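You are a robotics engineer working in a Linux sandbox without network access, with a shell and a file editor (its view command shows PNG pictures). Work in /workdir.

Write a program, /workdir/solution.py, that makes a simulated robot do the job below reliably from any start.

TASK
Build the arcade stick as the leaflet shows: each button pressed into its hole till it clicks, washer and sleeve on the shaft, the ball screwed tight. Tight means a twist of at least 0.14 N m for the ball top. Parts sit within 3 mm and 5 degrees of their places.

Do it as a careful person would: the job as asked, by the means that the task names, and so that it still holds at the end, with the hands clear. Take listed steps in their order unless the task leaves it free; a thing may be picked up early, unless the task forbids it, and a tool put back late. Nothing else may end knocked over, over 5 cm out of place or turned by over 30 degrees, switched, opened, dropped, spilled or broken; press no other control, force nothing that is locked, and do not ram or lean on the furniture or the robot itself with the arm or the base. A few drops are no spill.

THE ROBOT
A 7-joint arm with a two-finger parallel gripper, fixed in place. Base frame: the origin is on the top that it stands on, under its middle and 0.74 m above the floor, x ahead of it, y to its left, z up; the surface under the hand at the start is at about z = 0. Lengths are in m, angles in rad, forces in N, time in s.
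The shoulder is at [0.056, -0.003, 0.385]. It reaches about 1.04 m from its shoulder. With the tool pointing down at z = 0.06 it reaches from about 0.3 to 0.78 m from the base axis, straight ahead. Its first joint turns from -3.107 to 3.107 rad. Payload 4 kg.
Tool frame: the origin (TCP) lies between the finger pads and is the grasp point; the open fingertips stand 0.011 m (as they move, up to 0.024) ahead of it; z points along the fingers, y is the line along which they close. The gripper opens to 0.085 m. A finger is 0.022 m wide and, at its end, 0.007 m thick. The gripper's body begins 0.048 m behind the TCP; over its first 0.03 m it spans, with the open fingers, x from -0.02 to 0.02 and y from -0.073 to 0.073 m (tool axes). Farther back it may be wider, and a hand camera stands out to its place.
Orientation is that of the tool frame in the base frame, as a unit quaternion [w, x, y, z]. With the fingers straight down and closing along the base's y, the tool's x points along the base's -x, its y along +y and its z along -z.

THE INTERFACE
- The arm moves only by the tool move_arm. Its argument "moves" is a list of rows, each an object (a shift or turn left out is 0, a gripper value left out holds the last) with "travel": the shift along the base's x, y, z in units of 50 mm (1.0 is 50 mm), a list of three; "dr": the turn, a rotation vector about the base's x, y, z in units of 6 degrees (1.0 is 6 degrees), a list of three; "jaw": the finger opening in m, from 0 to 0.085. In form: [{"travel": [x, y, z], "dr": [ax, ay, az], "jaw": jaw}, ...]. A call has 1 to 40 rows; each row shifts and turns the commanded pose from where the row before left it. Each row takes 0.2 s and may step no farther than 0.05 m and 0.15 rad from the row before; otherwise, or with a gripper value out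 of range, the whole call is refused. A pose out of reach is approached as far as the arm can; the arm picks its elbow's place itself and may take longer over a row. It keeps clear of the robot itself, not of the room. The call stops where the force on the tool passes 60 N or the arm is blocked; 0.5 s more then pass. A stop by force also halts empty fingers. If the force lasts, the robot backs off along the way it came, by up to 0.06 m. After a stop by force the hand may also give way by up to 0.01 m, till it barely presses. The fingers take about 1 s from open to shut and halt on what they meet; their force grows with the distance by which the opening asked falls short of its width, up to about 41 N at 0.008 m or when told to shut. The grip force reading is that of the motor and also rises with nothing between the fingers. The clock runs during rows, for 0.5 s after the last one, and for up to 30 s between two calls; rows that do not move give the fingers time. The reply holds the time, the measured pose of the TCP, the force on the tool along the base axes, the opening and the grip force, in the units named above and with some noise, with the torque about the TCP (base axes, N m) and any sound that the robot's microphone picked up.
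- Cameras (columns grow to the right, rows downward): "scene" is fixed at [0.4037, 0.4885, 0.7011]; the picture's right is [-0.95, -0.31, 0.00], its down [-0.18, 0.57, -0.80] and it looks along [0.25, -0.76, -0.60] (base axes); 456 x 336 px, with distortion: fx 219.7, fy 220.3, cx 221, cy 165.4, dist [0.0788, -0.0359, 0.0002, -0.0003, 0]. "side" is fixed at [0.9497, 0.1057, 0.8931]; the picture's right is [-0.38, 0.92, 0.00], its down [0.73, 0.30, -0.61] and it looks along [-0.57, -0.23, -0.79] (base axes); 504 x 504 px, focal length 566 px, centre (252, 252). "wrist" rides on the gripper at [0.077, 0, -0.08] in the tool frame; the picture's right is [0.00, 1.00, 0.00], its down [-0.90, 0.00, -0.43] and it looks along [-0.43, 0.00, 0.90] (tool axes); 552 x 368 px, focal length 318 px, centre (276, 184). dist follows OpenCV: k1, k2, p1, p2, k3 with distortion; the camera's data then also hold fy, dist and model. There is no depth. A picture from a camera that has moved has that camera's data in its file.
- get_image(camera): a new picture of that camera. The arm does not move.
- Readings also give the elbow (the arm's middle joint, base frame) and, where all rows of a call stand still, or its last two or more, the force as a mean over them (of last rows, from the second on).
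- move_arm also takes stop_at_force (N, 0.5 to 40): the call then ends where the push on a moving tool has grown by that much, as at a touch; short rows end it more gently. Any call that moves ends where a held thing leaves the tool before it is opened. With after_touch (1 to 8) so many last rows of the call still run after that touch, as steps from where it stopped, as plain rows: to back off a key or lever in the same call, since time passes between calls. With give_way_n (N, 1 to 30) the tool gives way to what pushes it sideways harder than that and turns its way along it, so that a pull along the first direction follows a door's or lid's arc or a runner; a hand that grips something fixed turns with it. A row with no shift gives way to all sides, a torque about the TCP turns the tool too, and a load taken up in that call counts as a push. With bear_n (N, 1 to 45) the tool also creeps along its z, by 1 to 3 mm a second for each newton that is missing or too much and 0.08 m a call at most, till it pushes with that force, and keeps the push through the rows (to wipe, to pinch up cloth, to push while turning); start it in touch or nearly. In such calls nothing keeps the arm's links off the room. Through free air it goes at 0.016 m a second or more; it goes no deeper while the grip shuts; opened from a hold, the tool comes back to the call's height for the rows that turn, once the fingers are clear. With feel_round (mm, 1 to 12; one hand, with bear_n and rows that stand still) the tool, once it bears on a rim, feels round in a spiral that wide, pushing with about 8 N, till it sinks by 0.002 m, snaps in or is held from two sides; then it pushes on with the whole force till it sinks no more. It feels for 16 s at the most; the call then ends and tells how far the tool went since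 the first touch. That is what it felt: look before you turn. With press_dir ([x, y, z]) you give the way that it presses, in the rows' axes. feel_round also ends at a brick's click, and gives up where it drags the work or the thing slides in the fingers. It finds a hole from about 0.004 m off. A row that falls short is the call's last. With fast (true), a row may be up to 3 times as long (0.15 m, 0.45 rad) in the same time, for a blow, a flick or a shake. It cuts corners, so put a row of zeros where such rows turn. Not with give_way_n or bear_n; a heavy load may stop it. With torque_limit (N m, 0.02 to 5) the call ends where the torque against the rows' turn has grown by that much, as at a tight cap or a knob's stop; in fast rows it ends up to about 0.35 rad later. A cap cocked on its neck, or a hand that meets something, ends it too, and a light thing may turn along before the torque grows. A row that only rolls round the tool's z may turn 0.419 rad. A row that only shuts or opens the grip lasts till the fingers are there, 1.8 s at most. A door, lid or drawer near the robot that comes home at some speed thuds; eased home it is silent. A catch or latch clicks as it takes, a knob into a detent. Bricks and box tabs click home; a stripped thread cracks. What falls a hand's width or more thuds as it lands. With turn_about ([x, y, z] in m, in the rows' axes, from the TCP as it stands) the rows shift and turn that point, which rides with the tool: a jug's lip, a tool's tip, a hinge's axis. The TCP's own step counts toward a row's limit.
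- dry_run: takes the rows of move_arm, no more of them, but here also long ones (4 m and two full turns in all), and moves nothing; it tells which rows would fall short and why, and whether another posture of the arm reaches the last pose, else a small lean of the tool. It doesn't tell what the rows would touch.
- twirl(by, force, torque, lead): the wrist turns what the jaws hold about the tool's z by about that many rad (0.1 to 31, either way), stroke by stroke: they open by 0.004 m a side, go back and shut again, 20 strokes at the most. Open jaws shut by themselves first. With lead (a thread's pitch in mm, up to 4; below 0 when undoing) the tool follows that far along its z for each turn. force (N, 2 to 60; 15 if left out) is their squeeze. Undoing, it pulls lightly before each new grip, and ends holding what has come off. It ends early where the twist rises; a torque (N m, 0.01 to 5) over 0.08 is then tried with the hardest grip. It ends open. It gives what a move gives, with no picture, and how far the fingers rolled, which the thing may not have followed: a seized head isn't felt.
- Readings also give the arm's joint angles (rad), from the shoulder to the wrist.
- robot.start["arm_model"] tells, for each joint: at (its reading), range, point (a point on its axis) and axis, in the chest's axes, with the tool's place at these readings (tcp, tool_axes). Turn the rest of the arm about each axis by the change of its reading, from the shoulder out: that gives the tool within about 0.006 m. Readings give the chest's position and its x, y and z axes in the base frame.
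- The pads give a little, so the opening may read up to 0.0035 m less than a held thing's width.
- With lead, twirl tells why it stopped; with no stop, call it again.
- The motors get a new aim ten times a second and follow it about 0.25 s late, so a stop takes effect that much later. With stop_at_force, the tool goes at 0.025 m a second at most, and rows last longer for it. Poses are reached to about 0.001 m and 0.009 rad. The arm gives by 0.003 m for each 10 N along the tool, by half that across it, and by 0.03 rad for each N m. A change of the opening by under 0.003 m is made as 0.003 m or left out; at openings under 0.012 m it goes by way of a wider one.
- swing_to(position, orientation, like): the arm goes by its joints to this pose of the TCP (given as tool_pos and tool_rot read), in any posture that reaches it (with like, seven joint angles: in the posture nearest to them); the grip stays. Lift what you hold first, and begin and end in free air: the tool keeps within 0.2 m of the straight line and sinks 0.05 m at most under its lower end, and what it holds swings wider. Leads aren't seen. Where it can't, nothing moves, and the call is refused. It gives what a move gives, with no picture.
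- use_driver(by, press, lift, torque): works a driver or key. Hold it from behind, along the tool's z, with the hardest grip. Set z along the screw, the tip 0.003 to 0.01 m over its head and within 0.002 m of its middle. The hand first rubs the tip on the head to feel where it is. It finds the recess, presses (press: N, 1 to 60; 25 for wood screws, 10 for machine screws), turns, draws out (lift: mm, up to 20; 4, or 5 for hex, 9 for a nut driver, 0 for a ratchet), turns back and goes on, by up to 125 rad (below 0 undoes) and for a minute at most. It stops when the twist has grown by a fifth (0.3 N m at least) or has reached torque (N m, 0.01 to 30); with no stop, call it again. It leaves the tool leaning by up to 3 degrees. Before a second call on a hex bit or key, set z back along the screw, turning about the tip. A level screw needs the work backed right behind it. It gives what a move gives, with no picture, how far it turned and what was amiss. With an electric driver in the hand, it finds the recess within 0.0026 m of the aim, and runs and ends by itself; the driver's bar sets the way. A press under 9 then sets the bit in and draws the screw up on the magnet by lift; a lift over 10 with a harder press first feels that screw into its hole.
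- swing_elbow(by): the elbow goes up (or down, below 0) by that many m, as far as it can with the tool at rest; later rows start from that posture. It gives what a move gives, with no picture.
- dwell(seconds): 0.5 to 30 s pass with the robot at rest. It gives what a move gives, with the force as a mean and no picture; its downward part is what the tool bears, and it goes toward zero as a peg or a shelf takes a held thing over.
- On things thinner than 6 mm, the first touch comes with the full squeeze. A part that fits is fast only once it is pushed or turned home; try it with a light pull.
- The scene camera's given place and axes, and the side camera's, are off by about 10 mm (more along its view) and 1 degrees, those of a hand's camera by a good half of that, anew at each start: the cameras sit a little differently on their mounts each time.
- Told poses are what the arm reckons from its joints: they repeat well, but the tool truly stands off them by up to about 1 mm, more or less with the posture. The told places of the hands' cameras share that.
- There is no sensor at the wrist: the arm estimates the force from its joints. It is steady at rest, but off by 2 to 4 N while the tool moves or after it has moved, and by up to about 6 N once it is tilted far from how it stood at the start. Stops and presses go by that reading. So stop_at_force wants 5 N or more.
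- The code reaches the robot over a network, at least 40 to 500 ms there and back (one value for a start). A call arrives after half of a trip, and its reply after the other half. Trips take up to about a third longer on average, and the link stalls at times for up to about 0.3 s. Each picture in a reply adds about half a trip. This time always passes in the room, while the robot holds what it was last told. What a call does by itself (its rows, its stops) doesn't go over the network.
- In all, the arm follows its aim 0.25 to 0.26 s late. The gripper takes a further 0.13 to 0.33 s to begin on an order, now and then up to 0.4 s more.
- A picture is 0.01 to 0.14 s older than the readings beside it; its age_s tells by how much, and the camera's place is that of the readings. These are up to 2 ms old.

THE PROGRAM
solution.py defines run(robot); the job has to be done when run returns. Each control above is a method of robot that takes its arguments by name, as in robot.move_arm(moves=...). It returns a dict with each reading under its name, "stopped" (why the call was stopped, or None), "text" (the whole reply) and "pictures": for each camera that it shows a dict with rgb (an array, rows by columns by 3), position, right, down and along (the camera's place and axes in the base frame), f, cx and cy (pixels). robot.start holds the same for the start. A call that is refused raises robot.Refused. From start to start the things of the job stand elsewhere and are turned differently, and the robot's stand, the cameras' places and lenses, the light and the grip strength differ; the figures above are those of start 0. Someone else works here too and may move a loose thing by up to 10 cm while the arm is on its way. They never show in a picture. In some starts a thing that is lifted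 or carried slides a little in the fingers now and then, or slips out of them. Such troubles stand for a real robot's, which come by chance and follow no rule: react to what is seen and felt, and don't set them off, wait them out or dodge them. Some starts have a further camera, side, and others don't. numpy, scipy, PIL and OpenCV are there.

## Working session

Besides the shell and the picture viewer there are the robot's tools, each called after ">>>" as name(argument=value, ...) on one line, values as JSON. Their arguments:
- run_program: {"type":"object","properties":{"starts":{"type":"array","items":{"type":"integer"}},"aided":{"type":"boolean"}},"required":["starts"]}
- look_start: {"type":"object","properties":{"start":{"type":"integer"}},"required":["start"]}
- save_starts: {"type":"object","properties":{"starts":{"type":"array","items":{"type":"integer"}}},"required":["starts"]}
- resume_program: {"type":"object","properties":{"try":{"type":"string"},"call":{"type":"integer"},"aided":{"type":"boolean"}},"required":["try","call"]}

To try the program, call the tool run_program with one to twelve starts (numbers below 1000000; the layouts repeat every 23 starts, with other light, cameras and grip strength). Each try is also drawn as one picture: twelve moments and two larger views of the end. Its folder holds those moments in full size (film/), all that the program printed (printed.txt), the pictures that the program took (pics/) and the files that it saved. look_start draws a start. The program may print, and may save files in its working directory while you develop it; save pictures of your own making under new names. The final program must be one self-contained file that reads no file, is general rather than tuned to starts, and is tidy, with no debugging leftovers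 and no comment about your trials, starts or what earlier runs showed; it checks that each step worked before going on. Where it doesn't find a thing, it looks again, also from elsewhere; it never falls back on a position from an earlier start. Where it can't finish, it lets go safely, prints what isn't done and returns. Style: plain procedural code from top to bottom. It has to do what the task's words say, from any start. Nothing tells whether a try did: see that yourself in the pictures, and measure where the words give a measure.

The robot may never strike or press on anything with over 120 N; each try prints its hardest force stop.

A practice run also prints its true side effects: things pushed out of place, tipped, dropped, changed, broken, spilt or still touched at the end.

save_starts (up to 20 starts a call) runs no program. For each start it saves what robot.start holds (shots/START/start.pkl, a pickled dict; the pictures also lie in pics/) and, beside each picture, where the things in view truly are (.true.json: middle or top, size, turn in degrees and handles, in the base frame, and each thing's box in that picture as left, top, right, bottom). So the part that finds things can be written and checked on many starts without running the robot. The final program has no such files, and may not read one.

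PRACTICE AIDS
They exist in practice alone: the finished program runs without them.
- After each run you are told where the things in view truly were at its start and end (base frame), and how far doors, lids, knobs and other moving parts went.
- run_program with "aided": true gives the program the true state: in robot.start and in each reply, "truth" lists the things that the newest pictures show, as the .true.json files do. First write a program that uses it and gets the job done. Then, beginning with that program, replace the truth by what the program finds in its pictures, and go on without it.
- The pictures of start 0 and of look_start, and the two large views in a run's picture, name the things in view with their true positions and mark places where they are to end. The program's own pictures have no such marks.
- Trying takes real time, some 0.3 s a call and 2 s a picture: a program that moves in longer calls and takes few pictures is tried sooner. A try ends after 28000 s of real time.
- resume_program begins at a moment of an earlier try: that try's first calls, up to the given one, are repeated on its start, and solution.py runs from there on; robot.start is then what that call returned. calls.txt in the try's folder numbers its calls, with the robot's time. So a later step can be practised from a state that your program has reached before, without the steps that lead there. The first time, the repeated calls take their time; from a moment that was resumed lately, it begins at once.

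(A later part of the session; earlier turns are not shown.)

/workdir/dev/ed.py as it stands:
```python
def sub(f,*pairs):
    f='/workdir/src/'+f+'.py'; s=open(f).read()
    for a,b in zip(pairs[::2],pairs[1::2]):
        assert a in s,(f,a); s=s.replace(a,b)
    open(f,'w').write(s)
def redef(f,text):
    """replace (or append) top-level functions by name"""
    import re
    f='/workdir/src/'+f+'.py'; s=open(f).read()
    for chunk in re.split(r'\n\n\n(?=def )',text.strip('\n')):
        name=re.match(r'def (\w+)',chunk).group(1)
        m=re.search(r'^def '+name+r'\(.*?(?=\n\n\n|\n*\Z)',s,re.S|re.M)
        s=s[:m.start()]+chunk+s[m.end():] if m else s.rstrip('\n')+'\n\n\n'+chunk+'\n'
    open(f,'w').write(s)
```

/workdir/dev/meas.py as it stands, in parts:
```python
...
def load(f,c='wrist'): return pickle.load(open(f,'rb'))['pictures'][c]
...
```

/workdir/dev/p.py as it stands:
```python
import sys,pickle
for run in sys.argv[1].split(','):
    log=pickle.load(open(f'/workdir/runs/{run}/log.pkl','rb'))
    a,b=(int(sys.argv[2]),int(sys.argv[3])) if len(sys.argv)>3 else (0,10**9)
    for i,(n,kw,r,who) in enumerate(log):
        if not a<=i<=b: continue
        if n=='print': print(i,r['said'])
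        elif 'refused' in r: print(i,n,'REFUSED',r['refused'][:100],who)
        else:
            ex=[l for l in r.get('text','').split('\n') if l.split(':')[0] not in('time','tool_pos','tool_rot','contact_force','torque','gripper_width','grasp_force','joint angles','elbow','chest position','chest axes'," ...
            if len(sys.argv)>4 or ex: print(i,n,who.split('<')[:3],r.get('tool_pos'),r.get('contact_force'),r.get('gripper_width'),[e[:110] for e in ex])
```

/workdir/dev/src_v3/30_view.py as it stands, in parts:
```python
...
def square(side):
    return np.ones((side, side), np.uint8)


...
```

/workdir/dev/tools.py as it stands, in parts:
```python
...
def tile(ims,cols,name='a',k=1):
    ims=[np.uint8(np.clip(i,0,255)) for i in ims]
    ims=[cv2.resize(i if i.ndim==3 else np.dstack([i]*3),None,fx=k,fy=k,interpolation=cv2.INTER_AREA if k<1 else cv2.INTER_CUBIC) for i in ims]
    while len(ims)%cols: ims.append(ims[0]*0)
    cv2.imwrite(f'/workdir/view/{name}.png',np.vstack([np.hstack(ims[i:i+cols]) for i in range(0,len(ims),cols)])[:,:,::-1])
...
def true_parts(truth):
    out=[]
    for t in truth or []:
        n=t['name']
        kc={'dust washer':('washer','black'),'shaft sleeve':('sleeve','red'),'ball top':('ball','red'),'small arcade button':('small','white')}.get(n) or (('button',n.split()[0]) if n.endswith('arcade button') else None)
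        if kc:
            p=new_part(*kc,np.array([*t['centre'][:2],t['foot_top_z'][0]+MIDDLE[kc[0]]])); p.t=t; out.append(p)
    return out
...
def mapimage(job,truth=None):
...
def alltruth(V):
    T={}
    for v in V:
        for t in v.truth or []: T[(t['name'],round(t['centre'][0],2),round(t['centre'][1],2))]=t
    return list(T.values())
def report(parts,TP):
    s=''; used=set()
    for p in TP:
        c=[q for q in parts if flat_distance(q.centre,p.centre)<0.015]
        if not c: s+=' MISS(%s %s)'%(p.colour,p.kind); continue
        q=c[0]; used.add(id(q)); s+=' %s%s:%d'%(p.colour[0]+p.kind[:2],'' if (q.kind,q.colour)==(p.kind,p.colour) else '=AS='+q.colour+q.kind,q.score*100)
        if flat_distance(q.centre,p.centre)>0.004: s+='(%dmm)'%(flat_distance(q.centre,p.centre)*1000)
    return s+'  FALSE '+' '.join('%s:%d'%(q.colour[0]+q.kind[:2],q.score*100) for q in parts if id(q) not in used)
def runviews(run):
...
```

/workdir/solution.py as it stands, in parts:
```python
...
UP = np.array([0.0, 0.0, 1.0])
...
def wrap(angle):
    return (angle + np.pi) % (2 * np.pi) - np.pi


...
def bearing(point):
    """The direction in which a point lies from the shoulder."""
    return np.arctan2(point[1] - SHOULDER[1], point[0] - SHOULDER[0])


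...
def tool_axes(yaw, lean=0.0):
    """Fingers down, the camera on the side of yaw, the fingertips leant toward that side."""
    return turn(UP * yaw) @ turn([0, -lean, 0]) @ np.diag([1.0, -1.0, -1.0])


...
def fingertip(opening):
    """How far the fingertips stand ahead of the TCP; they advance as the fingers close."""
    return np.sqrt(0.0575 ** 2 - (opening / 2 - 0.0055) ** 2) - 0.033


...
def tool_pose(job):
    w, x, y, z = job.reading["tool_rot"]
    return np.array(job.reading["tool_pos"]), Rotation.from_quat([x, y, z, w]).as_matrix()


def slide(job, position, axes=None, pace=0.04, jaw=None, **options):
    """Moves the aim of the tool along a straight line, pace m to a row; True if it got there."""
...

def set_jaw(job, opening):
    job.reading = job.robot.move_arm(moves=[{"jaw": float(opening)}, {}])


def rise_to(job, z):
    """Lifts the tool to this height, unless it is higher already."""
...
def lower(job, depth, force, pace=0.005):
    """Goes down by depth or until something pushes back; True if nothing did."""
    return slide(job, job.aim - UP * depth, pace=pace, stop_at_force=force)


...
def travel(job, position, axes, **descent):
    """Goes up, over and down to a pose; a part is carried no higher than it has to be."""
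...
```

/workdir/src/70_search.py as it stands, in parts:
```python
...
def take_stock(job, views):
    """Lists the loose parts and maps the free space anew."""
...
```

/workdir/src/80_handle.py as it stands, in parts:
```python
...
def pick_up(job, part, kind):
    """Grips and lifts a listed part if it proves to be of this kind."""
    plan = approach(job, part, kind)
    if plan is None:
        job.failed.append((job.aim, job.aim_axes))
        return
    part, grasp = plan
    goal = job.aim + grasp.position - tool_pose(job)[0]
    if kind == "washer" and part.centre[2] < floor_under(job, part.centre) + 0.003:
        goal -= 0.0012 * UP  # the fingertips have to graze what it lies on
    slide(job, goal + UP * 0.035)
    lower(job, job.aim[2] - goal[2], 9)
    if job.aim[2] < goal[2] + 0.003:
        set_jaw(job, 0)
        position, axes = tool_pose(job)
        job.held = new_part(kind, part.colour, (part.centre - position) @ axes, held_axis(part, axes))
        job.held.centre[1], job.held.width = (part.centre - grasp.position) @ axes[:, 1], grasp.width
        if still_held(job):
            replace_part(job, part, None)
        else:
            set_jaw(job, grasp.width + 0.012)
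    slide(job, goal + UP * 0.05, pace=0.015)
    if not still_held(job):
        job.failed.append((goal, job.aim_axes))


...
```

```bash
cd /workdir && python - <<'E'
import pickle,glob,numpy as np
from scipy.spatial.transform import Rotation as Ro
for d in sorted(glob.glob('/workdir/runs/021*')):
    log=pickle.load(open(d+'/log.pkl','rb')); st=0
    for i,(n,kw,r,who) in enumerate(log):
        if n=='print' and r['said'].startswith('STEP'): st=int(r['said'].split()[1])
        if st==9 and n=='print' and r['said'].startswith(('grasp','seen','LOST','hold','park','NOTE')): print(d[-6:],i,r['said'][:150])
        if st==9 and ('slide<lower<pick_up' in who or 'set_jaw<pick_up' in who) and 'tool_pos' in r:
            q=r['tool_rot']; R=Ro.from_quat(list(q[1:])+[q[0]]).as_matrix()
            print('    ',i,r['tool_pos'],R[2].round(3),r['contact_force'],r['gripper_width'],[(t['centre'],t['tilt']) for t in r['truth'] if t['name']=='dust washer'])
E
```

```text
start3 605 grasp [-0.39  1.06 -0.01  1.06  0.01  1.02  0.17] lean 0.0 doubt 0.067 0.04
start3 607 seen black washer [ 0.6509 -0.2344  0.0155] [0. 0. 1.] 0.92
start3 609 grasp [-0.39  1.06 -0.02  1.06  0.02  1.02  0.52] lean 0.0 doubt 0.056 0.04
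start3 611 seen black washer [ 0.6511 -0.2345  0.0155] [0. 0. 1.] 1.11
start3 614 seen black washer [ 0.6508 -0.2344  0.0155] [0. 0. 1.] 0.98
     616 [0.6506, -0.2343, 0.03] [ 0.    -0.002 -1.   ] [-0.8, -0.9, 0.4] 0.052 [([0.651, -0.234, 0.016], 0)]
     617 [0.6506, -0.2343, 0.0299] [ 0.    -0.002 -1.   ] [-0.7, -0.8, 0.9] 0.0396 [([0.651, -0.234, 0.016], 0)]
start3 623 NOTE harness drop [0.6386, -0.2409, 0.1703]
start3 626 LOST washer 0.0
start3 627 NOTE no placing 132
start3 666 grasp [-0.36  1.1   0.01  0.97  0.05  1.14 -2.49] lean 0.1 doubt 0.005 0.04
start3 668 seen black washer [ 0.6384 -0.2413  0.0155] [0. 0. 1.] 0.97
start3 671 seen black washer [ 0.6386 -0.2411  0.0155] [0. 0. 1.] 0.9
     673 [0.6406, -0.2406, 0.029] [ 0.203  0.    -0.979] [1.3, -2.1, 0.0] 0.0524 [([0.638, -0.241, 0.016], 0)]
     674 [0.6406, -0.2407, 0.0297] [ 0.201  0.    -0.98 ] [1.2, -1.7, 0.1] 0.0389 [([0.638, -0.241, 0.016], 0)]
start3 681 hold [-0.9 -0.  14.3] ([-0.3, 0.5, 14.3], 0.2, 1.12) ([-2.1, 0.4, 16.9], 0.25, 1.16)
start3 685 hold [-0.3  0.5 14.3] ([0.1, 0.1, 14.3], 0.2, 1.18) ([-0.9, 0.1, 15.6], 0.24, 1.19)
start5 479 grasp [-0.46  1.13 -0.    0.9   0.    1.11 -0.  ] lean 0.0 doubt 0.08 0.04
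start5 481 seen black washer [ 0.6562 -0.2938  0.0155] [0. 0. 1.] 0.92
start5 483 grasp [-0.47  1.14 -0.03  0.88  0.03  1.12  1.04] lean 0.0 doubt 0.087 0.04
start5 485 seen black washer [ 0.6566 -0.2939  0.0155] [0. 0. 1.] 0.99
start5 488 seen black washer [ 0.6565 -0.2937  0.0155] [0. 0. 1.] 0.97
     490 [0.6567, -0.2936, 0.0295] [ 0.001 -0.002 -1.   ] [0.7, 0.8, 0.6] 0.052 [([0.656, -0.294, 0.016], 0)]
     491 [0.6572, -0.2934, 0.03] [ 0.001 -0.002 -1.   ] [0.7, 0.8, 0.7] 0.0396 [([0.657, -0.294, 0.016], 0)]
start5 497 NOTE harness drop [0.6332, -0.289, 0.1691]
start5 500 LOST washer 0.0
start5 501 NOTE no placing 132
start5 532 grasp [-0.39  1.   -0.01  1.23  0.05  1.    0.3 ] lean -0.1 doubt 0.025 0.04
start5 534 seen black washer [ 0.5903 -0.2238  0.0015] [0. 0. 1.] 0.92
start5 537 seen black washer [ 0.5909 -0.2235  0.0015] [0. 0. 1.] 0.8
     539 [0.5928, -0.2239, 0.0232] [-0.098  0.005 -0.995] [-0.2, 0.3, 1.7] 0.052 [([0.591, -0.224, 0.002], 0)]
     540 [0.5948, -0.224, 0.0273] [-0.092  0.004 -0.996] [-0.7, 0.7, 0.6] 0.0 [([0.59, -0.228, 0.002], 0)]
start5 541 LOST washer 0.0
     542 [0.5949, -0.2242, 0.0268] [-0.092  0.004 -0.996] [-0.4, 1.0, -0.9] 0.052 [([0.591, -0.224, 0.002], 0)]
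start5 568 grasp [-0.35  1.01  0.06  1.22 -0.02  1.01 -2.79] lean 0.1 doubt 0.034 0.04
start5 570 seen black washer [ 0.5894 -0.2237  0.0015] [0. 0. 1.] 0.62
start5 573 seen black washer [ 0.5982 -0.2082  0.0155] [0. 0. 1.] 0.36
start5 610 grasp [-0.38  1.01  0.    1.22  0.04  1.01  0.3 ] lean -0.1 doubt 0.028 0.04
start5 612 seen black washer [ 0.5906 -0.2235  0.0015] [0. 0. 1.] 0.92
start5 615 seen black washer [ 0.5906 -0.2233  0.0015] [0. 0. 1.] 0.79
     617 [0.5929, -0.2238, 0.0229] [-0.1    0.001 -0.995] [-0.4, 1.0, 0.6] 0.052 [([0.591, -0.224, 0.002], 0)]
     618 [0.594, -0.2233, 0.0271] [-0.09   0.002 -0.996] [1.0, 1.1, 5.5] 0.0 [([0.59, -0.23, 0.002], 0)]
start5 619 LOST washer 0.0
     620 [0.5939, -0.2233, 0.0267] [-0.09   0.002 -0.996] [0.5, 0.8, -0.4] 0.0524 [([0.59, -0.236, 0.002], 0)]
start5 702 grasp [-0.52  0.75  0.02  1.55 -0.02  0.84 -1.02] lean 0.0 doubt 0.086 0.04
start5 704 seen black washer [ 0.4999 -0.2675  0.0715] [0. 0. 1.] 0.48
start6 505 grasp [ 0.47  1.43 -0.02  0.39  0.03  0.72 -0.  ] lean 0.6 doubt 0.071 0.04
start6 507 seen black washer [0.8654 0.4137 0.0155] [0. 0. 1.] 0.69
start6 509 grasp [ 0.37  1.42 -0.04  0.46 -0.43  0.66  0.72] lean 0.7 doubt 0.055 0.04
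start6 511 seen black washer [0.8617 0.4107 0.0155] [0. 0. 1.] 0.8
start6 514 seen black washer [0.8619 0.4108 0.0155] [0. 0. 1.] 0.72
     516 [0.8571, 0.4054, 0.028] [ 0.646 -0.001 -0.764] [0.8, -1.0, 0.2] 0.052 [([0.862, 0.41, 0.016], 0)]
     517 [0.8573, 0.4055, 0.0286] [ 0.646 -0.001 -0.764] [1.1, 0.0, 0.7] 0.0392 [([0.863, 0.411, 0.016], 0)]
start6 523 NOTE harness drop [0.8509, 0.3973, 0.164]
start6 527 LOST washer 0.0
start6 528 NOTE no placing 51
start6 566 grasp [ 0.36  1.41 -0.08  0.43 -0.26  0.78  0.59] lean 0.6 doubt -0.0 0.04
start6 568 seen black washer [0.8498 0.398  0.0155] [0. 0. 1.] 0.81
start6 571 seen black washer [0.8504 0.3977 0.0126] [ 0.19 -0.09  0.98] 0.89
     573 [0.8456, 0.3935, 0.0262] [ 0.565 -0.005 -0.825] [1.6, 0.2, 3.0] 0.052 [([0.851, 0.397, 0.016], 0)]
     574 [0.847, 0.3931, 0.0288] [ 0.568 -0.001 -0.823] [0.5, -0.2, 5.5] 0.0387 [([0.852, 0.398, 0.016], 2)]
start6 581 hold [-4.5 -0.  16.6] ([-3.6, -0.7, 16.6], 0.67, 0.73) ([-0.5, -0.5, 16.4], 0.66, 0.75)
start6 585 hold [-3.6 -0.7 16.6] ([-3.2, -0.7, 16.6], 0.67, 0.7) ([-0.5, -0.5, 16.0], 0.89, 0.75)
start7 451 grasp [-1.18  1.34 -0.02  0.46  0.31  1.24  1.89] lean -0.3 doubt 0.022 0.04
start7 453 seen black washer [ 0.2704 -0.7268  0.0155] [0. 0. 1.] 0.89
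start7 491 grasp [-1.3   1.37  0.    0.34 -0.02  1.33  0.19] lean 0.1 doubt 0.003 0.04
start7 493 seen black washer [ 0.2698 -0.7278  0.0155] [0. 0. 1.] 0.84
start7 496 seen black washer [ 0.2697 -0.7275  0.0155] [0. 0. 1.] 0.8
     498 [0.2686, -0.7254, 0.0295] [ 0.198 -0.002 -0.98 ] [-0.1, -1.1, 0.3] 0.0524 [([0.269, -0.727, 0.016], 0)]
     499 [0.2689, -0.7256, 0.0303] [ 0.198 -0.002 -0.98 ] [0.0, -0.7, 0.2] 0.0384 [([0.269, -0.727, 0.016], 0)]
start7 505 NOTE harness drop [0.2706, -0.7139, 0.1694]
start7 509 LOST washer 0.0
start7 510 NOTE no placing 93
start7 665 grasp [-1.07  1.07  0.12  1.27  0.68  0.43 -1.27] lean 0.6 doubt -0.013 0.04
start7 667 seen black washer [ 0.2723 -0.7143  0.0155] [0. 0. 1.] 0.83
start7 671 grasp [-1.16  1.28  0.01  0.6   0.29  1.15 -1.27] lean 0.3 doubt -0.006 0.04
start7 673 seen black washer [ 0.2724 -0.7148  0.0155] [0. 0. 1.] 0.98
start7 676 seen black washer [ 0.2729 -0.7146  0.0155] [0. 0. 1.] 0.91
     678 [0.2767, -0.7128, 0.0325] [ 0.389 -0.007 -0.921] [-1.7, -1.3, 3.3] 0.0524 [([0.273, -0.716, 0.015], 0)]
     679 [0.2773, -0.7133, 0.0344] [ 0.393 -0.011 -0.92 ] [0.3, -2.0, 2.9] 0.0396 [([0.273, -0.718, 0.015], 1)]
start7 686 hold [-3.8  0.2 18.9] ([-1.9, 0.3, 18.9], 0.4, 1.02) ([-1.6, 0.1, 17.9], 0.32, 1.0)
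start7 690 hold [-1.9  0.3 18.9] ([-2.1, 0.4, 18.9], 0.4, 0.91) ([-3.1, 0.5, 20.0], 0.39, 1.0)
```

```bash
cd /workdir && cat > dev/exp.py <<'E'

def run(robot):
    job = SimpleNamespace(robot=robot, reading=robot.start, done=0, case=None, parts=[], rest=None, held=None, free=None)
    job.aim, job.aim_axes = tool_pose(job)
    def W():
        t=[t for t in job.reading["truth"] if t["name"]=="dust washer"][0]; return np.array(t["centre"]), t
    c,t=W(); yaw=np.radians(t["yaw"])+np.pi/2
    yaw=bearing(c)+wrap(2*(yaw-bearing(c)))/2
    set_jaw(job,0.052); travel(job,np.append(c[:2],0.08),tool_axes(yaw)); slide(job,np.append(c[:2],0.034),pace=0.01); set_jaw(job,0); print(job.reading["gripper_width"])
    slide(job,job.aim+UP*0.1); spot=np.array([0.55,0.03,0.0]); travel(job,spot+UP*0.06,tool_axes(0.0)); slide(job,spot+UP*0.024,pace=0.005); set_jaw(job,0.052); slide(job,job.aim+UP*0.03)
    for lean,dz,mode in [(l,dz,m) for m in ("shut","soft","steps") for l in (0,-0.1,0.3,0.6) for dz in (0.001,-0.0002)]:
        c,t=W(); axes=tool_axes(0.0,lean); slope=abs(np.sin(lean))
        fc=min(0.011-0.005*slope,0.001/max(slope,1e-3)); dip=0.008*np.cos(lean)+fc*slope
        grip=np.array([np.sign(lean)*(fc-0.011),0,fingertip(0.04)-0.008+(dip-0.0005)/np.cos(lean)])
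        goal=np.append(c[:2],0.0015+dz-0.001)-axes@grip
        slide(job,goal+UP*0.03,axes,jaw=0.052); lower(job,0.03,9); z0=job.reading["tool_pos"][2]
        if mode=="shut": set_jaw(job,0)
        elif mode=="soft": set_jaw(job,0.036)
        else:
            for w in (0.046,0.0425,0.039,0.0355): set_jaw(job,w)
        r=job.reading; slide(job,job.aim+UP*0.01,pace=0.004); c2,t2=W()
        w2=None
        if mode!="shut" and c2[2]>0.006: set_jaw(job,0); w2=job.reading["gripper_width"]
        print(mode,lean,dz,"z",z0,r["tool_pos"][2],"w",r["gripper_width"],r["grasp_force"],r["contact_force"],"->",c2[2],t2["tilt"],w2,W()[1]["tilt"])
        slide(job,job.aim-UP*0.005,pace=0.004); set_jaw(job,0.052); slide(job,job.aim+UP*0.03)
E
cat src/*.py dev/exp.py > solution.py
```

```text
(no output)
```

>>> run_program(starts=[5], aided=true)

```text
start 5: the program ran to its end; ended at 324 s after 207 calls; force stops 0; side effects: none; picture: runs/022_start5/film.png
truly, at the start (base frame, m): arcade stick case middle [0.425, -0.255, 0.047], turned 180.0 degrees; dust washer middle [0.656, -0.294, 0.016], turned -57.0 degrees; shaft sleeve middle [0.554, -0.382, 0.012], turned 55.0 degrees; red arcade button middle [0.487, -0.069, 0.014], turned 118.0 degrees; yellow arcade button middle [0.635, -0.085, 0.014], turned -125.0 degrees; green arcade button middle [0.344, -0.093, 0.014], turned 26.0 degrees; blue arcade button middle [0.408, -0.391, 0.014], turned 106.0 degrees; blue arcade button middle [0.205, -0.312, 0.014], turned 38.0 degrees; green arcade button middle [0.702, -0.38, 0.014], turned 27.0 degrees; yellow arcade button middle [0.227, -0.171, 0.014], turned -157.0 degrees; red arcade button middle [0.155, -0.402, 0.014], turned -100.0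 degrees; small arcade button middle [0.222, -0.392, 0.014], turned -128.0 degrees; ball top middle [0.63, -0.214, 0.016], turned 47.0 degrees; washer rest middle [0.656, -0.294, 0.007], turned -57.0 degrees; arcade stick leaflet middle [0.481, -0.534, 0.133], turned -178.0 degrees
truly, at the end (base frame, m): arcade stick case middle [0.425, -0.255, 0.047], turned 180.0 degrees; dust washer middle [0.555, 0.042, 0.002], turned -87.0 degrees; shaft sleeve middle [0.554, -0.382, 0.012], turned 55.0 degrees; red arcade button middle [0.487, -0.069, 0.014], turned 118.0 degrees; yellow arcade button middle [0.635, -0.085, 0.014], turned -125.0 degrees; green arcade button middle [0.344, -0.093, 0.014], turned 26.0 degrees; blue arcade button middle [0.408, -0.391, 0.014], turned 106.0 degrees; blue arcade button middle [0.205, -0.312, 0.014], turned 38.0 degrees; green arcade button middle [0.702, -0.38, 0.014], turned 27.0 degrees; yellow arcade button middle [0.227, -0.171, 0.014], turned -157.0 degrees; red arcade button middle [0.155, -0.402, 0.014], turned -100.0 degrees; small arcade button middle [0.222, -0.392, 0.014], turned -128.0 degrees; ball top middle [0.63, -0.214, 0.016], turned 47.0 degrees; washer rest middle [0.656, -0.294, 0.007], turned -57.0 degrees
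0.04
shut 0 0.001 z 0.023 0.0264 w 0.0 19.9 [1.6, 0.3, 6.9] -> 0.002 0 None 0
shut 0 -0.0002 z 0.0226 0.023 w 0.04 28.6 [1.0, -0.6, 1.2] -> 0.011 0 None 0
shut -0.1 0.001 z 0.024 0.0272 w 0.0 19.8 [1.4, 0.4, 6.0] -> 0.002 0 None 0
shut -0.1 -0.0002 z 0.0235 0.0272 w 0.0 20.3 [2.0, -0.5, 5.4] -> 0.002 0 None 0
shut 0.3 0.001 z 0.0259 0.0282 w 0.0 24.0 [2.6, -0.1, 6.7] -> 0.002 0 None 0
shut 0.3 -0.0002 z 0.0244 0.029 w 0.0072 2.3 [3.0, 1.1, 2.3] -> 0.002 0 None 0
shut 0.6 0.001 z 0.0301 0.0302 w 0.0 24.2 [3.5, 0.4, 0.1] -> 0.002 0 None 0
shut 0.6 -0.0002 z 0.0288 0.0288 w 0.0 23.7 [4.1, 0.7, 0.7] -> 0.002 0 None 0
soft 0 0.001 z 0.0278 0.0277 w 0.0364 0.0 [0.6, -0.3, 1.5] -> 0.002 0 None 0
soft 0 -0.0002 z 0.0265 0.0264 w 0.0364 0.0 [-0.5, 0.4, 1.2] -> 0.002 0 None 0
soft -0.1 0.001 z 0.0283 0.0283 w 0.0364 0.1 [0.2, 1.2, 1.4] -> 0.002 0 None 0
soft -0.1 -0.0002 z 0.0276 0.0275 w 0.036 0.0 [0.6, 0.0, 0.4] -> 0.002 0 None 0
soft 0.3 0.001 z 0.0295 0.0293 w 0.036 0.2 [1.8, 1.0, 2.1] -> 0.002 0 None 0
soft 0.3 -0.0002 z 0.0282 0.0282 w 0.036 0.1 [2.6, 0.1, 1.6] -> 0.002 0 None 0
soft 0.6 0.001 z 0.0294 0.0295 w 0.036 0.1 [4.4, 0.4, 2.0] -> 0.002 0 None 0
soft 0.6 -0.0002 z 0.0286 0.0284 w 0.036 0.1 [3.5, 0.8, 1.9] -> 0.002 0 None 0
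steps 0 0.001 z 0.0263 0.0266 w 0.036 0.0 [2.0, 1.6, 1.1] -> 0.002 0 None 0
steps 0 -0.0002 z 0.0254 0.0257 w 0.036 0.1 [-1.2, 0.3, 0.7] -> 0.002 0 None 0
steps -0.1 0.001 z 0.0274 0.0272 w 0.036 0.0 [0.7, -1.3, 1.1] -> 0.002 0 None 0
steps -0.1 -0.0002 z 0.0262 0.0263 w 0.036 0.0 [0.0, 1.2, 1.4] -> 0.002 0 None 0
steps 0.3 0.001 z 0.0282 0.0284 w 0.036 0.1 [1.8, -1.3, 0.6] -> 0.002 0 None 0
steps 0.3 -0.0002 z 0.0277 0.0276 w 0.036 0.1 [3.6, -0.2, 0.6] -> 0.002 0 None 0
steps 0.6 0.001 z 0.0286 0.0285 w 0.0356 0.0 [3.0, 0.8, 0.6] -> 0.002 0 None 0
steps 0.6 -0.0002 z 0.027 0.0277 w 0.036 1.0 [3.5, 1.2, 1.9] -> 0.002 0 None 0
```

```bash
cd /workdir/dev && python - <<'E'
from ed import *
redef('20_motion','''def set_jaw(job, opening):
    job.reading = job.robot.move_arm(moves=[{"jaw": float(opening)}, {}])
    if job.reading["stopped"]:
        job.aim, job.aim_axes = tool_pose(job)
''')
s=open('exp.py').read()
s=s.replace('for lean,dz,mode in [(l,dz,m) for m in ("shut","soft","steps") for l in (0,-0.1,0.3,0.6) for dz in (0.001,-0.0002)]','for lean,dz,dx,mode in [(l,dz,dx,m) for m in ("shut","steps") for l in (0,0.1,0.3,0.6) for dz,dx in ((-0.0005,0),(-0.002,0),(-0.002,0.003))]')
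s=s.replace('goal=np.append(c[:2],0.0015+dz-0.001)-axes@grip','goal=np.append(c[:2]+[dx,0],0.0015+dz-0.001)-axes@grip').replace('print(mode,lean,dz,','print(mode,lean,dz,dx,')
s=s.replace('z0=job.reading["tool_pos"][2]','z0=(round(goal[2],4),job.reading["tool_pos"][2],job.reading["contact_force"][2])')
open('exp.py','w').write(s)
E
cd ..; cat src/*.py dev/exp.py > solution.py
```

```text
(no output)
```

>>> run_program(starts=[5], aided=true)

```text
start 5: the program ran to its end; ended at 357 s after 230 calls; force stops 0; side effects: none; picture: runs/023_start5/film.png
truly, at the start (base frame, m): arcade stick case middle [0.425, -0.255, 0.047], turned 180.0 degrees; dust washer middle [0.656, -0.294, 0.016], turned -57.0 degrees; shaft sleeve middle [0.554, -0.382, 0.012], turned 55.0 degrees; red arcade button middle [0.487, -0.069, 0.014], turned 118.0 degrees; yellow arcade button middle [0.635, -0.085, 0.014], turned -125.0 degrees; green arcade button middle [0.344, -0.093, 0.014], turned 26.0 degrees; blue arcade button middle [0.408, -0.391, 0.014], turned 106.0 degrees; blue arcade button middle [0.205, -0.312, 0.014], turned 38.0 degrees; green arcade button middle [0.702, -0.38, 0.014], turned 27.0 degrees; yellow arcade button middle [0.227, -0.171, 0.014], turned -157.0 degrees; red arcade button middle [0.155, -0.402, 0.014], turned -100.0 degrees; small arcade button middle [0.222, -0.392, 0.014], turned -128.0 degrees; ball top middle [0.63, -0.214, 0.016], turned 47.0 degrees; washer rest middle [0.656, -0.294, 0.007], turned -57.0 degrees; arcade stick leaflet middle [0.481, -0.534, 0.133], turned -178.0 degrees
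truly, at the end (base frame, m): arcade stick case middle [0.425, -0.255, 0.047], turned 180.0 degrees; dust washer middle [0.553, 0.065, 0.002], turned -113.0 degrees; shaft sleeve middle [0.554, -0.382, 0.012], turned 55.0 degrees; red arcade button middle [0.487, -0.069, 0.014], turned 118.0 degrees; yellow arcade button middle [0.635, -0.085, 0.014], turned -125.0 degrees; green arcade button middle [0.344, -0.093, 0.014], turned 26.0 degrees; blue arcade button middle [0.408, -0.391, 0.014], turned 106.0 degrees; blue arcade button middle [0.205, -0.312, 0.014], turned 38.0 degrees; green arcade button middle [0.702, -0.38, 0.014], turned 27.0 degrees; yellow arcade button middle [0.227, -0.171, 0.014], turned -157.0 degrees; red arcade button middle [0.155, -0.402, 0.014], turned -100.0 degrees; small arcade button middle [0.222, -0.392, 0.014], turned -128.0 degrees; ball top middle [0.63, -0.214, 0.016], turned 47.0 degrees; washer rest middle [0.656, -0.294, 0.007], turned -57.0 degrees
), 0.0202, 2.5) 0.0224 w 0.04 30.3 [-1.2, 0.9, 5.5] -> 0.009 0 None 0
shut 0 -0.002 0.003 z (np.float64(0.0206), 0.0204, 2.9) 0.0223 w 0.04 29.0 [0.8, -1.7, 5.1] -> 0.009 0 None 0
shut 0.1 -0.0005 0 z (np.float64(0.0231), 0.0223, 0.1) 0.0235 w 0.04 28.7 [0.6, -0.1, 2.5] -> 0.01 0 None 0
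shut 0.1 -0.002 0 z (np.float64(0.0216), 0.0213, 1.9) 0.0234 w 0.04 28.9 [0.7, -0.8, 6.3] -> 0.009 0 None 0
shut 0.1 -0.002 0.003 z (np.float64(0.0216), 0.021, 2.2) 0.0233 w 0.04 29.0 [2.3, 1.1, 5.0] -> 0.009 0 None 0
shut 0.3 -0.0005 0 z (np.float64(0.0244), 0.023, 0.1) 0.0245 w 0.04 29.7 [3.7, 1.0, 1.4] -> 0.01 0 None 0
shut 0.3 -0.002 0 z (np.float64(0.0229), 0.0226, 4.1) 0.0244 w 0.04 28.5 [2.0, 0.3, 7.6] -> 0.009 0 None 0
shut 0.3 -0.002 0.003 z (np.float64(0.0229), 0.0225, 3.6) 0.0245 w 0.04 29.0 [0.0, 1.4, 7.0] -> 0.009 0 None 0
shut 0.6 -0.0005 0 z (np.float64(0.0244), 0.0229, 1.1) 0.025 w 0.0384 29.6 [2.7, 0.6, 4.4] -> 0.002 0 None 0
shut 0.6 -0.002 0 z (np.float64(0.0229), 0.0229, 1.9) 0.0249 w 0.0388 28.3 [1.6, 1.1, 5.1] -> 0.002 0 None 0
shut 0.6 -0.002 0.003 z (np.float64(0.0229), 0.0229, 0.4) 0.0246 w 0.0388 29.1 [1.4, 0.5, 3.9] -> 0.009 0 None 0
steps 0 -0.0005 0 z (np.float64(0.0221), 0.0217, 1.7) 0.0223 w 0.0392 9.1 [0.6, 0.3, 1.9] -> 0.011 0 0.0392 0
steps 0 -0.002 0 z (np.float64(0.0206), 0.0202, 1.5) 0.0224 w 0.0392 9.7 [0.3, -0.6, 6.0] -> 0.01 0 0.0392 0
steps 0 -0.002 0.003 z (np.float64(0.0206), 0.0203, 1.0) 0.0223 w 0.0388 9.0 [1.4, 0.4, 5.6] -> 0.01 0 0.0388 0
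steps 0.1 -0.0005 0 z (np.float64(0.0231), 0.022, -0.1) 0.0233 w 0.0384 8.9 [1.8, 1.0, 2.2] -> 0.011 0 0.0048 0
steps 0.1 -0.002 0 z (np.float64(0.0216), 0.0217, 0.1) 0.0234 w 0.0372 4.5 [0.5, 0.0, 4.4] -> 0.009 0 0.0372 0
steps 0.1 -0.002 0.003 z (np.float64(0.0216), 0.0217, 1.2) 0.0234 w 0.0369 4.7 [1.6, 1.5, 5.8] -> 0.01 0 0.0369 0
steps 0.3 -0.0005 0 z (np.float64(0.0244), 0.0247, 1.6) 0.0248 w 0.0369 2.6 [2.8, 0.4, 1.5] -> 0.011 0 0.0369 0
steps 0.3 -0.002 0 z (np.float64(0.0229), 0.0227, 1.4) 0.0246 w 0.0369 3.4 [0.8, 0.3, 5.9] -> 0.003 6 None 6
steps 0.3 -0.002 0.003 z (np.float64(0.0229), 0.0227, 1.2) 0.0247 w 0.0369 2.8 [2.6, 2.0, 5.9] -> 0.01 0 0.0369 0
steps 0.6 -0.0005 0 z (np.float64(0.0244), 0.0237, 2.3) 0.025 w 0.0369 2.7 [2.6, 0.3, 4.9] -> 0.011 0 0.0369 0
steps 0.6 -0.002 0 z (np.float64(0.0229), 0.0227, 2.4) 0.025 w 0.0369 4.1 [2.3, 1.9, 5.4] -> 0.009 0 0.0369 0
steps 0.6 -0.002 0.003 z (np.float64(0.0229), 0.0227, 2.7) 0.0247 w 0.0369 3.6 [1.8, 1.4, 6.2] -> 0.009 0 0.0369 0
```

```bash
cd /workdir/dev && python - <<'E'
from ed import *
sub('80_handle','goal -= 0.0012 * UP  # the fingertips have to graze what it lies on','goal -= 0.0033 * UP  # the fingertips have to scrape what it lies on')
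E
cat t1.py; python p.py 021_start7 440 493 all | cut -c1-150 | grep -v "views_round"; python p.py 021_start7 | sed -n '/STEP 10/,$p' | cut -c1-170
```

```text
from tools import *
run=sys.argv[1]; n=int(sys.argv[2])
job=replay(run,n)
log=loadlog(run)
T={}
for l in log:
    for t in l[2].get('truth') or []: T.setdefault(t['name'],t)
T=list(T.values())
for t in T:
    if 'arcade b' not in t['name'] and 'size' in t: print(t['name'],t['centre'],t.get('size'),t['yaw'])
for p in job.parts: print(p.colour,p.kind,p.centre,round(p.score,2),is_low(job,p))
im=mapimage(job,T)
c=np.int32((np.array(eval(sys.argv[3]))-job.cells[0,0,:2])/MAP_STEP)
a=cv2.resize(im[c[0]-61:c[0]+61,c[1]-69:c[1]+69],(828,736),interpolation=cv2.INTER_NEAREST)
pics=[l[2]['pictures']['wrist']['rgb'] for l in log[:n] if l[0]=='get_image']
tile([np.hstack([a,np.vstack([pics[-4],pics[-1]])])],1)
440 move_arm ['set_jaw', 'press_on', 'fit_button'] [0.1462, -0.387, 0.1272] [0.8, -0.4, -1.2] 0.0 []
441 move_arm ['slide', 'lower', 'press_on'] [0.1461, -0.3875, 0.0999] [-0.3, -1.0, 1.0] 0.0 []
442 move_arm ['slide', 'lower', 'press_on'] [0.146, -0.3875, 0.0883] [0.6, -0.4, 1.1] 0.0 ['heard: snap', 'stopped in row 24: the force on the tool ch
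443 pressed 8 -0.0005 True
444 move_arm ['slide', 'fit_button', 'build'] [0.1458, -0.3873, 0.1182] [0.2, -0.4, -0.6] 0.0 []
445 STEP 9 washer black 662.9
446 move_arm ['set_jaw', 'approach', 'pick_up'] [0.1458, -0.3873, 0.118] [0.2, -0.1, -0.8] 0.0516 []
447 move_arm ['slide', 'rise_to', 'travel'] [0.1459, -0.387, 0.2199] [-0.2, -0.6, -1.6] 0.0516 []
448 swing_to ['swing', '', 'genexpr>'] [0.2122, -0.6083, 0.227] [-0.6, 0.7, -0.3] 0.0516 []
449 swing_to ['swing', '', 'genexpr>'] [0.2718, -0.7254, 0.22] [0.0, -0.5, 0.5] 0.0516 []
450 move_arm ['slide', 'travel', 'first_reachable'] [0.2722, -0.7251, 0.115] [-1.8, -0.1, 0.3] 0.0516 []
451 grasp [-1.18  1.34 -0.02  0.46  0.31  1.24  1.89] lean -0.3 doubt 0.022 0.04
452 get_image ['look', 'look_closely', 'approach'] None None None []
453 seen black washer [ 0.2704 -0.7268  0.0155] [0. 0. 1.] 0.89
454 move_arm ['slide', 'rise_to', 'search'] [0.272, -0.725, 0.1493] [-1.3, -0.4, -0.6] 0.0516 []
455 move_arm ['set_jaw', 'search', 'bring_to_place'] [0.2721, -0.726, 0.1504] [-1.4, -1.0, 0.4] 0.0852 []
456 get_image ['look', 'search', 'bring_to_place'] None None None []
457 move_arm ['slide', 'rise_to', 'travel'] [0.2719, -0.7256, 0.2208] [-0.3, 0.1, 0.3] 0.0852 []
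458 swing_to ['swing', '', 'genexpr>'] [0.2417, -0.6261, 0.3536] [-1.3, -1.7, -0.3] 0.0852 []
459 swing_to ['swing', '', 'genexpr>'] [0.1881, -0.4359, 0.3992] [-0.4, -2.3, 0.7] 0.0852 []
460 get_image ['look', 'overlook', 'search'] None None None []
461 swing_to ['swing', '', 'genexpr>'] [0.2344, -0.5877, 0.4187] [-0.1, -1.1, -0.4] 0.0852 []
462 swing_to ['swing', '', 'genexpr>'] [0.2683, -0.7091, 0.3964] [-0.4, -0.7, -0.5] 0.0852 []
464 swing_to ['swing', '', 'genexpr>'] [0.4367, -0.5528, 0.3956] [0.0, -0.8, 0.1] 0.0852 []
466 swing_to ['swing', '', 'genexpr>'] [0.4146, -0.3157, 0.396] [-0.1, -1.7, -0.1] 0.0852 []
468 swing_to ['swing', '', 'genexpr>'] [0.2865, -0.2458, 0.4121] [1.1, -1.3, 0.2] 0.0852 []
470 swing_to ['swing', '', 'genexpr>'] [0.1537, -0.3202, 0.4126] [0.3, -1.6, -0.1] 0.0852 []
471 swing_to ['swing', '', 'genexpr>'] [0.0028, -0.3281, 0.4122] [0.2, 0.0, -1.0] 0.0852 []
473 swing_to ['swing', '', 'genexpr>'] [-0.0685, -0.4571, 0.3957] [-0.3, -0.2, 0.5] 0.0852 []
475 swing_to ['swing', '', 'genexpr>'] [0.0414, -0.6679, 0.3962] [0.0, -2.0, -0.1] 0.0852 []
477 move_arm ['set_jaw', 'approach', 'pick_up'] [0.0413, -0.6677, 0.3963] [0.0, -2.1, -0.2] 0.0524 []
478 swing_to ['swing', '', 'genexpr>'] [0.2587, -0.684, 0.3983] [0.1, -0.6, -0.4] 0.0524 []
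479 get_image ['look', 'overlook', 'safe_grasps'] None None None []
480 swing_to ['swing', '', 'genexpr>'] [0.1606, -0.7072, 0.4009] [1.8, -0.8, -0.7] 0.0524 []
481 get_image ['look', 'overlook', 'safe_grasps'] None None None []
482 swing_to ['swing', '', 'genexpr>'] [0.2572, -0.6347, 0.4013] [-1.6, -1.9, 0.5] 0.0524 []
483 move_arm ['slide', 'overlook', 'safe_grasps'] [0.2865, -0.7172, 0.4007] [-0.5, -0.7, -0.1] 0.0524 []
484 get_image ['look', 'overlook', 'safe_grasps'] None None None []
485 swing_to ['swing', '', 'genexpr>'] [0.2734, -0.693, 0.407] [0.5, -1.6, 1.0] 0.0524 []
486 swing_to ['swing', '', 'genexpr>'] [0.2434, -0.6017, 0.3906] [-0.2, -3.2, 0.2] 0.0524 []
487 get_image ['look', 'overlook', 'safe_grasps'] None None None []
488 swing_to ['swing', '', 'genexpr>'] [0.2657, -0.6981, 0.3195] [-1.2, -0.7, 0.3] 0.0524 []
489 swing_to ['swing', '', 'genexpr>'] [0.2678, -0.7168, 0.2195] [0.7, -1.7, 0.8] 0.0524 []
490 move_arm ['slide', 'travel', 'first_reachable'] [0.27, -0.7247, 0.1141] [-0.3, -0.5, 0.7] 0.0524 []
491 grasp [-1.3   1.37  0.    0.34 -0.02  1.33  0.19] lean 0.1 doubt 0.003 0.04
492 get_image ['look', 'look_closely', 'approach'] None None None []
493 seen black washer [ 0.2698 -0.7278  0.0155] [0. 0. 1.] 0.84
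701 STEP 10 sleeve red 1095.2
714 grasp [-1.56  0.78  0.01  1.78  0.18  0.4   2.58] lean -0.2 doubt -0.0 0.0134
716 seen red sleeve [ 0.0373 -0.528   0.0123] [0. 0. 1.] 1.03
719 seen red sleeve [ 0.0374 -0.528   0.0123] [0. 0. 1.] 1.07
726 move_arm ['call', 'swing', ''] [0.0624, -0.5254, 0.1693] [-0.4, -0.4, -0.1] 0.0172 ['heard: thud']
728 NOTE harness drop [0.0624, -0.5254, 0.1693]
733 LOST sleeve 0.0
734 NOTE no placing 140
760 grasp [-1.39  0.91 -0.02  1.2   0.02  1.03  1.04] lean 0.0 doubt 0.032 0.0134
762 seen red ball [ 0.19   -0.577   0.0708] [0. 0. 1.] 0.31
770 grasp [-1.34  0.98  0.02  1.28  0.24  0.81  1.84] lean -0.2 doubt 0.011 0.0134
772 seen red sleeve [ 0.1397 -0.6218  0.0067] [-0.58  0.81  0.  ] 0.92
775 seen red sleeve [ 0.1397 -0.6221  0.0067] [ 0.68 -0.74  0.  ] 0.85
784 park sleeve lean 0.0 [ 0. -1.  0.] [ 0.369 -0.382  0.071]
786 hold [ 0.6 -0.  21. ] ([0.6, -0.3, 21.0], 1.57, 0.86) ([-1.3, -0.1, 23.7], 1.57, 0.89)
788 move_arm ['slide', 'lower', 'set_down'] [0.3692, -0.3816, 0.0278] [-0.6, 0.4, 1.2] 0.0244 ['stopped in row 11: the force on the tool changed by as much as was asked; 
793 grasp [-0.7   1.06 -0.01  1.22  0.33  1.28  0.51] lean -0.5 doubt 0.06 0.0134
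795 seen red sleeve [ 0.3702 -0.3847  0.0067] [-1.    0.03  0.  ] 1.08
798 seen red sleeve [ 0.3699 -0.3847  0.0067] [ 1.   -0.02  0.  ] 1.07
808 park sleeve lean 1.0 [0.07 0.   1.  ] [ 0.357 -0.368  0.066]
810 hold [ 2.3  0.  22.8] ([2.6, -0.0, 22.8], 1.07, 0.76) ([1.5, -0.1, 29.2], 0.85, 0.92)
812 move_arm ['slide', 'lower', 'set_down'] [0.3572, -0.3683, 0.0236] [0.6, -1.1, 1.3] 0.0132 ['stopped in row 10: the force on the tool changed by as much as was asked; 
821 grasp [-0.91  0.8  -0.02  1.68  0.02  0.65  1.38] lean 0.0 doubt 0.075 0.0134
823 seen red sleeve [ 0.3702 -0.3842  0.0123] [0. 0. 1.] 0.96
825 grasp [-0.87  0.8   0.04  1.69 -0.04  0.65 -0.65] lean 0.0 doubt 0.088 0.0134
827 seen red sleeve [ 0.3696 -0.3847  0.0123] [0. 0. 1.] 0.92
830 seen red sleeve [ 0.37   -0.3845  0.0123] [0. 0. 1.] 1.08
838 hold [ 0.4  0.  20.1] ([-0.9, 1.1, 20.1], -0.0, 0.69) ([-4.8, 0.9, 26.9], -0.0, 0.92)
839 case [ 0.2001 -0.4786  2.3541  0.0554] shift [  0.6   2.5 -16. ]
842 hold [-0.9  1.1 20.1] ([0.3, 1.7, 20.1], -0.0, 0.74) ([-1.7, 1.4, 23.0], -0.0, 0.82)
843 case [ 0.1999 -0.4784  2.3542  0.0555] shift [ 0.4  0.8 -6.3]
846 pushed to 0.0588 of 0.059 [-0.8, -2.9, 1.9]
852 on shaft sleeve 0.89 [ 0.6 -1.3  0. ]
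853 STEP 11 ball red 1321.4
858 grasp [-1.1   1.2  -0.01  0.74  0.01  1.2   0.87] lean 0.0 doubt 0.084 0.035
860 seen red ball [ 0.3757 -0.6077  0.0148] [0. 0. 1.] 0.89
861 bore 0.97 [ 0.58 -0.45  0.68]
864 seen red ball [ 0.3755 -0.6078  0.0148] [0. 0. 1.] 0.77
865 bore 0.98 [ 0.47 -0.52  0.71]
872 move_arm ['call', 'swing', ''] [0.3614, -0.6043, 0.1326] [-0.4, -0.3, -1.3] 0.0392 ['heard: thud']
874 NOTE harness drop [0.3614, -0.6043, 0.1326]
876 LOST ball 0.0
877 NOTE no placing 33
1024 grasp [-1.13  1.45  0.25  0.56  0.55  0.41 -1.02] lean 0.9 doubt -0.015 0.035
1026 seen red ball [ 0.303  -0.8996  0.0148] [0. 0. 1.] 0.79
1027 bore 0.98 [-0.19 -0.02  0.98]
1070 grasp [-1.13  1.45  0.25  0.56  0.56  0.41 -1.03] lean 0.9 doubt -0.007 0.035
1072 seen red ball [ 0.3035 -0.8983  0.0148] [0. 0. 1.] 0.81
1073 bore 0.99 [-0.51  0.44  0.74]
1076 seen red ball [ 0.3029 -0.8988  0.0148] [0. 0. 1.] 0.79
1077 bore 0.97 [-0.78  0.3   0.55]
1079 move_arm ['slide', 'lower', 'pick_up'] [0.3034, -0.8922, 0.0293] [-0.3, -1.0, -1.0] 0.0472 ['stopped in row 8: the force on the tool changed by as much as was asked;
1099 grasp [-1.12  1.45  0.26  0.56  0.53  0.42 -1.02] lean 0.9 doubt -0.009 0.035
1101 seen red ball [ 0.3031 -0.8996  0.0148] [0. 0. 1.] 0.78
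1102 bore 0.97 [ 0.62 -0.1   0.78]
1105 seen red ball [ 0.3027 -0.8984  0.0148] [0. 0. 1.] 0.76
1106 bore 0.95 [0.29 0.1  0.95]
1116 park ball lean 0.9 [-0. -0.  1.] [ 0.456 -0.406  0.07 ]
1118 hold [-3.5 -0.  11.2] ([0.3, 0.8, 11.2], 0.9, 0.8) ([-0.7, 0.5, 13.4], 0.87, 0.9)
1128 grasp [-0.77  0.93  0.03  1.4  -0.04  0.81  0.03] lean 0.0 doubt 0.024 0.035
1130 seen red ball [ 0.4599 -0.399   0.0148] [0. 0. 1.] 0.91
1131 bore 0.97 [-0.53 -0.53  0.67]
1136 seen red ball [ 0.4616 -0.3976  0.0148] [0. 0. 1.] 0.9
1137 bore 1.01 [-0.04  0.2   0.98]
1140 seen red ball [ 0.4597 -0.3966  0.0148] [0. 0. 1.] 0.97
1141 bore 1.0 [-0.16 -0.22  0.96]
1144 seen red ball [ 0.4597 -0.3986  0.0148] [0. 0. 1.] 0.79
1145 bore 0.99 [0.27 0.31 0.91]
1150 seen red ball [ 0.4608 -0.3983  0.0148] [0. 0. 1.] 0.88
1151 bore 0.66 [0.16 0.94 0.3 ]
1155 grasp [-0.99  1.28  0.02  0.75 -0.41  1.59 -0.64] lean -0.6 doubt 0.077 0.035
1157 seen red ball [ 0.4597 -0.3971  0.0148] [0. 0. 1.] 0.96
1158 bore 1.0 [-0.14 -0.11  0.98]
1161 seen red ball [ 0.4601 -0.3962  0.0148] [0. 0. 1.] 0.87
1162 bore 0.97 [ 0.38 -0.91 -0.15]
1170 park ball lean -0.18 [0.99 0.   0.12] [ 0.368 -0.382  0.072]
1172 hold [ 2.6  0.  11.5] ([4.0, 0.5, 11.5], 1.27, 0.53) ([6.7, 0.6, 8.9], 1.3, 0.55)
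1174 move_arm ['slide', 'lower', 'set_down'] [0.368, -0.382, 0.0299] [-0.2, 0.1, 0.9] 0.0336 ['stopped in row 9: the force on the tool changed by as much as was asked; th
1181 grasp [-0.7   1.15  0.02  1.05  0.27  1.47  0.42] lean -0.6 doubt 0.066 0.035
1183 seen red ball [ 0.3633 -0.3791  0.0148] [0. 0. 1.] 0.92
1184 bore 1.03 [-0.09  0.04  1.  ]
1187 seen red ball [ 0.362  -0.3789  0.0148] [0. 0. 1.] 0.9
1188 bore 1.04 [-0.11 -0.17  0.98]
1199 park ball lean 0.85 [-0.  0.  1.] [ 0.396 -0.341  0.067]
1201 hold [ 3.1 -0.  11.1] ([3.9, -0.2, 11.1], 0.85, 0.79) ([2.3, -0.0, 14.1], 0.8, 0.95)
1203 move_arm ['slide', 'lower', 'set_down'] [0.3953, -0.3415, 0.024] [0.5, -0.7, 0.3] 0.0344 ['stopped in row 10: the force on the tool changed by as much as was asked; 
1211 grasp [-0.77  0.8   0.03  1.7  -0.04  0.64 -0.66] lean 0.0 doubt 0.068 0.035
1213 seen red ball [ 0.4098 -0.352   0.0148] [0. 0. 1.] 0.9
1214 bore 0.95 [ 0.02 -0.55  0.84]
1217 seen red ball [ 0.4094 -0.3523  0.0148] [0. 0. 1.] 0.81
1218 bore 0.98 [0.31 0.15 0.94]
1226 hold [ 0.2  0.  11.7] ([-1.8, 0.5, 11.7], 0.0, 0.78) ([-2.5, 0.4, 12.6], 0.02, 0.79)
1227 case [ 0.2    -0.4787  2.3543  0.0556] shift [  1.3  -1.4 -15.6]
1230 hold [-1.8  0.5 11.7] ([-1.2, 0.3, 11.7], 0.0, 0.75) ([-2.0, 0.3, 12.8], 0.01, 0.77)
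1231 case [ 0.2003 -0.4783  2.3538  0.0555] shift [ 0.5  0.5 -7.5]
1233 move_arm ['slide', 'lower', 'push_in'] [0.2663, -0.5393, 0.1166] [-0.9, 0.5, -0.2] 0.0348 ['stopped in row 7: the force on the tool changed by as much as was asked; 
1234 pushed to 0.0901 of 0.089 [-0.9, 0.5, -0.2]
1235 twirl ['screw_on_ball', 'build', 'run'] [0.2654, -0.5385, 0.1155] [-1.5, -0.3, -0.9] 0.0508 ['fingers rolled: 6.283', 'strokes: 3']
1236 twirl None [ 0.2654 -0.5385  0.1155]
1237 twirl ['screw_on_ball', 'build', 'run'] [0.2652, -0.5383, 0.1152] [0.3, -0.3, -0.7] 0.0508 ['fingers rolled: 6.283', 'strokes: 3']
1238 twirl None [ 0.2652 -0.5383  0.1152]
1239 twirl ['screw_on_ball', 'build', 'run'] [0.2657, -0.538, 0.1141] [-0.1, 0.5, 0.8] 0.0508 ['fingers rolled: 6.283', 'strokes: 3']
1240 twirl None [ 0.2657 -0.538   0.1141]
1241 twirl ['screw_on_ball', 'build', 'run'] [0.2654, -0.5388, 0.1132] [-0.8, 0.1, 0.7] 0.0508 ['fingers rolled: 6.283', 'strokes: 3']
1242 twirl None [ 0.2654 -0.5388  0.1132]
1243 twirl ['screw_on_ball', 'build', 'run'] [0.2652, -0.5382, 0.1123] [0.6, 0.3, 0.1] 0.0508 ['fingers rolled: 6.283', 'strokes: 3']
1244 twirl None [ 0.2652 -0.5382  0.1123]
1245 twirl ['screw_on_ball', 'build', 'run'] [0.2658, -0.5383, 0.1119] [-0.8, 0.4, 0.2] 0.0512 ['fingers rolled: 5.585', 'strokes: 4', 'stopped: the twist at the wrist ro
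1246 twirl the twist at the wrist rose to the torque asked for [ 0.2658 -0.5383  0.1119]
1252 move_arm ['slide', 'lower', 'press_on'] [0.2652, -0.5378, 0.1396] [0.3, 0.7, 1.2] 0.0 ['stopped in row 17: the force on the tool changed by as much as was asked; the
1253 ball proud -0.0009
1256 The arcade stick is built.
```

```bash
cd /workdir/dev && cat > t10.py <<'E'
from tools import *
run=sys.argv[1]
log,get=runviews(run)
n=[i for i,l in enumerate(log) if l[0]=='print'][0]
V=[get(i) for i in range(n) if log[i][0]=='get_image' and 'sweep' not in log[i][3]][-10:]
job=V[-1].job; take_stock(job,V)
im=mapimage(job,alltruth(V)); print(report(job.parts,true_parts(alltruth(V))))
ims=[cv2.resize(cv2.copyMakeBorder(im,0,0,0,220,0),(552,368))]
for v in V[2:]:
    a=v.raw.copy(); e=cv2.morphologyEx(v.table,cv2.MORPH_GRADIENT,square(2))>0; a[e]=(0,255,255); ims.append(a)
tile(ims,3)
E
python t10.py 021_start7
```

```text
 bwa:105 rsl:100 rbu:89 ybu:84 gbu:84 bbu:97 bbu:94 gbu:100 ybu:79 rbu:90 wsm:86 rba=AS=redbutton:93  FALSE rsl:77 wsm:75
```

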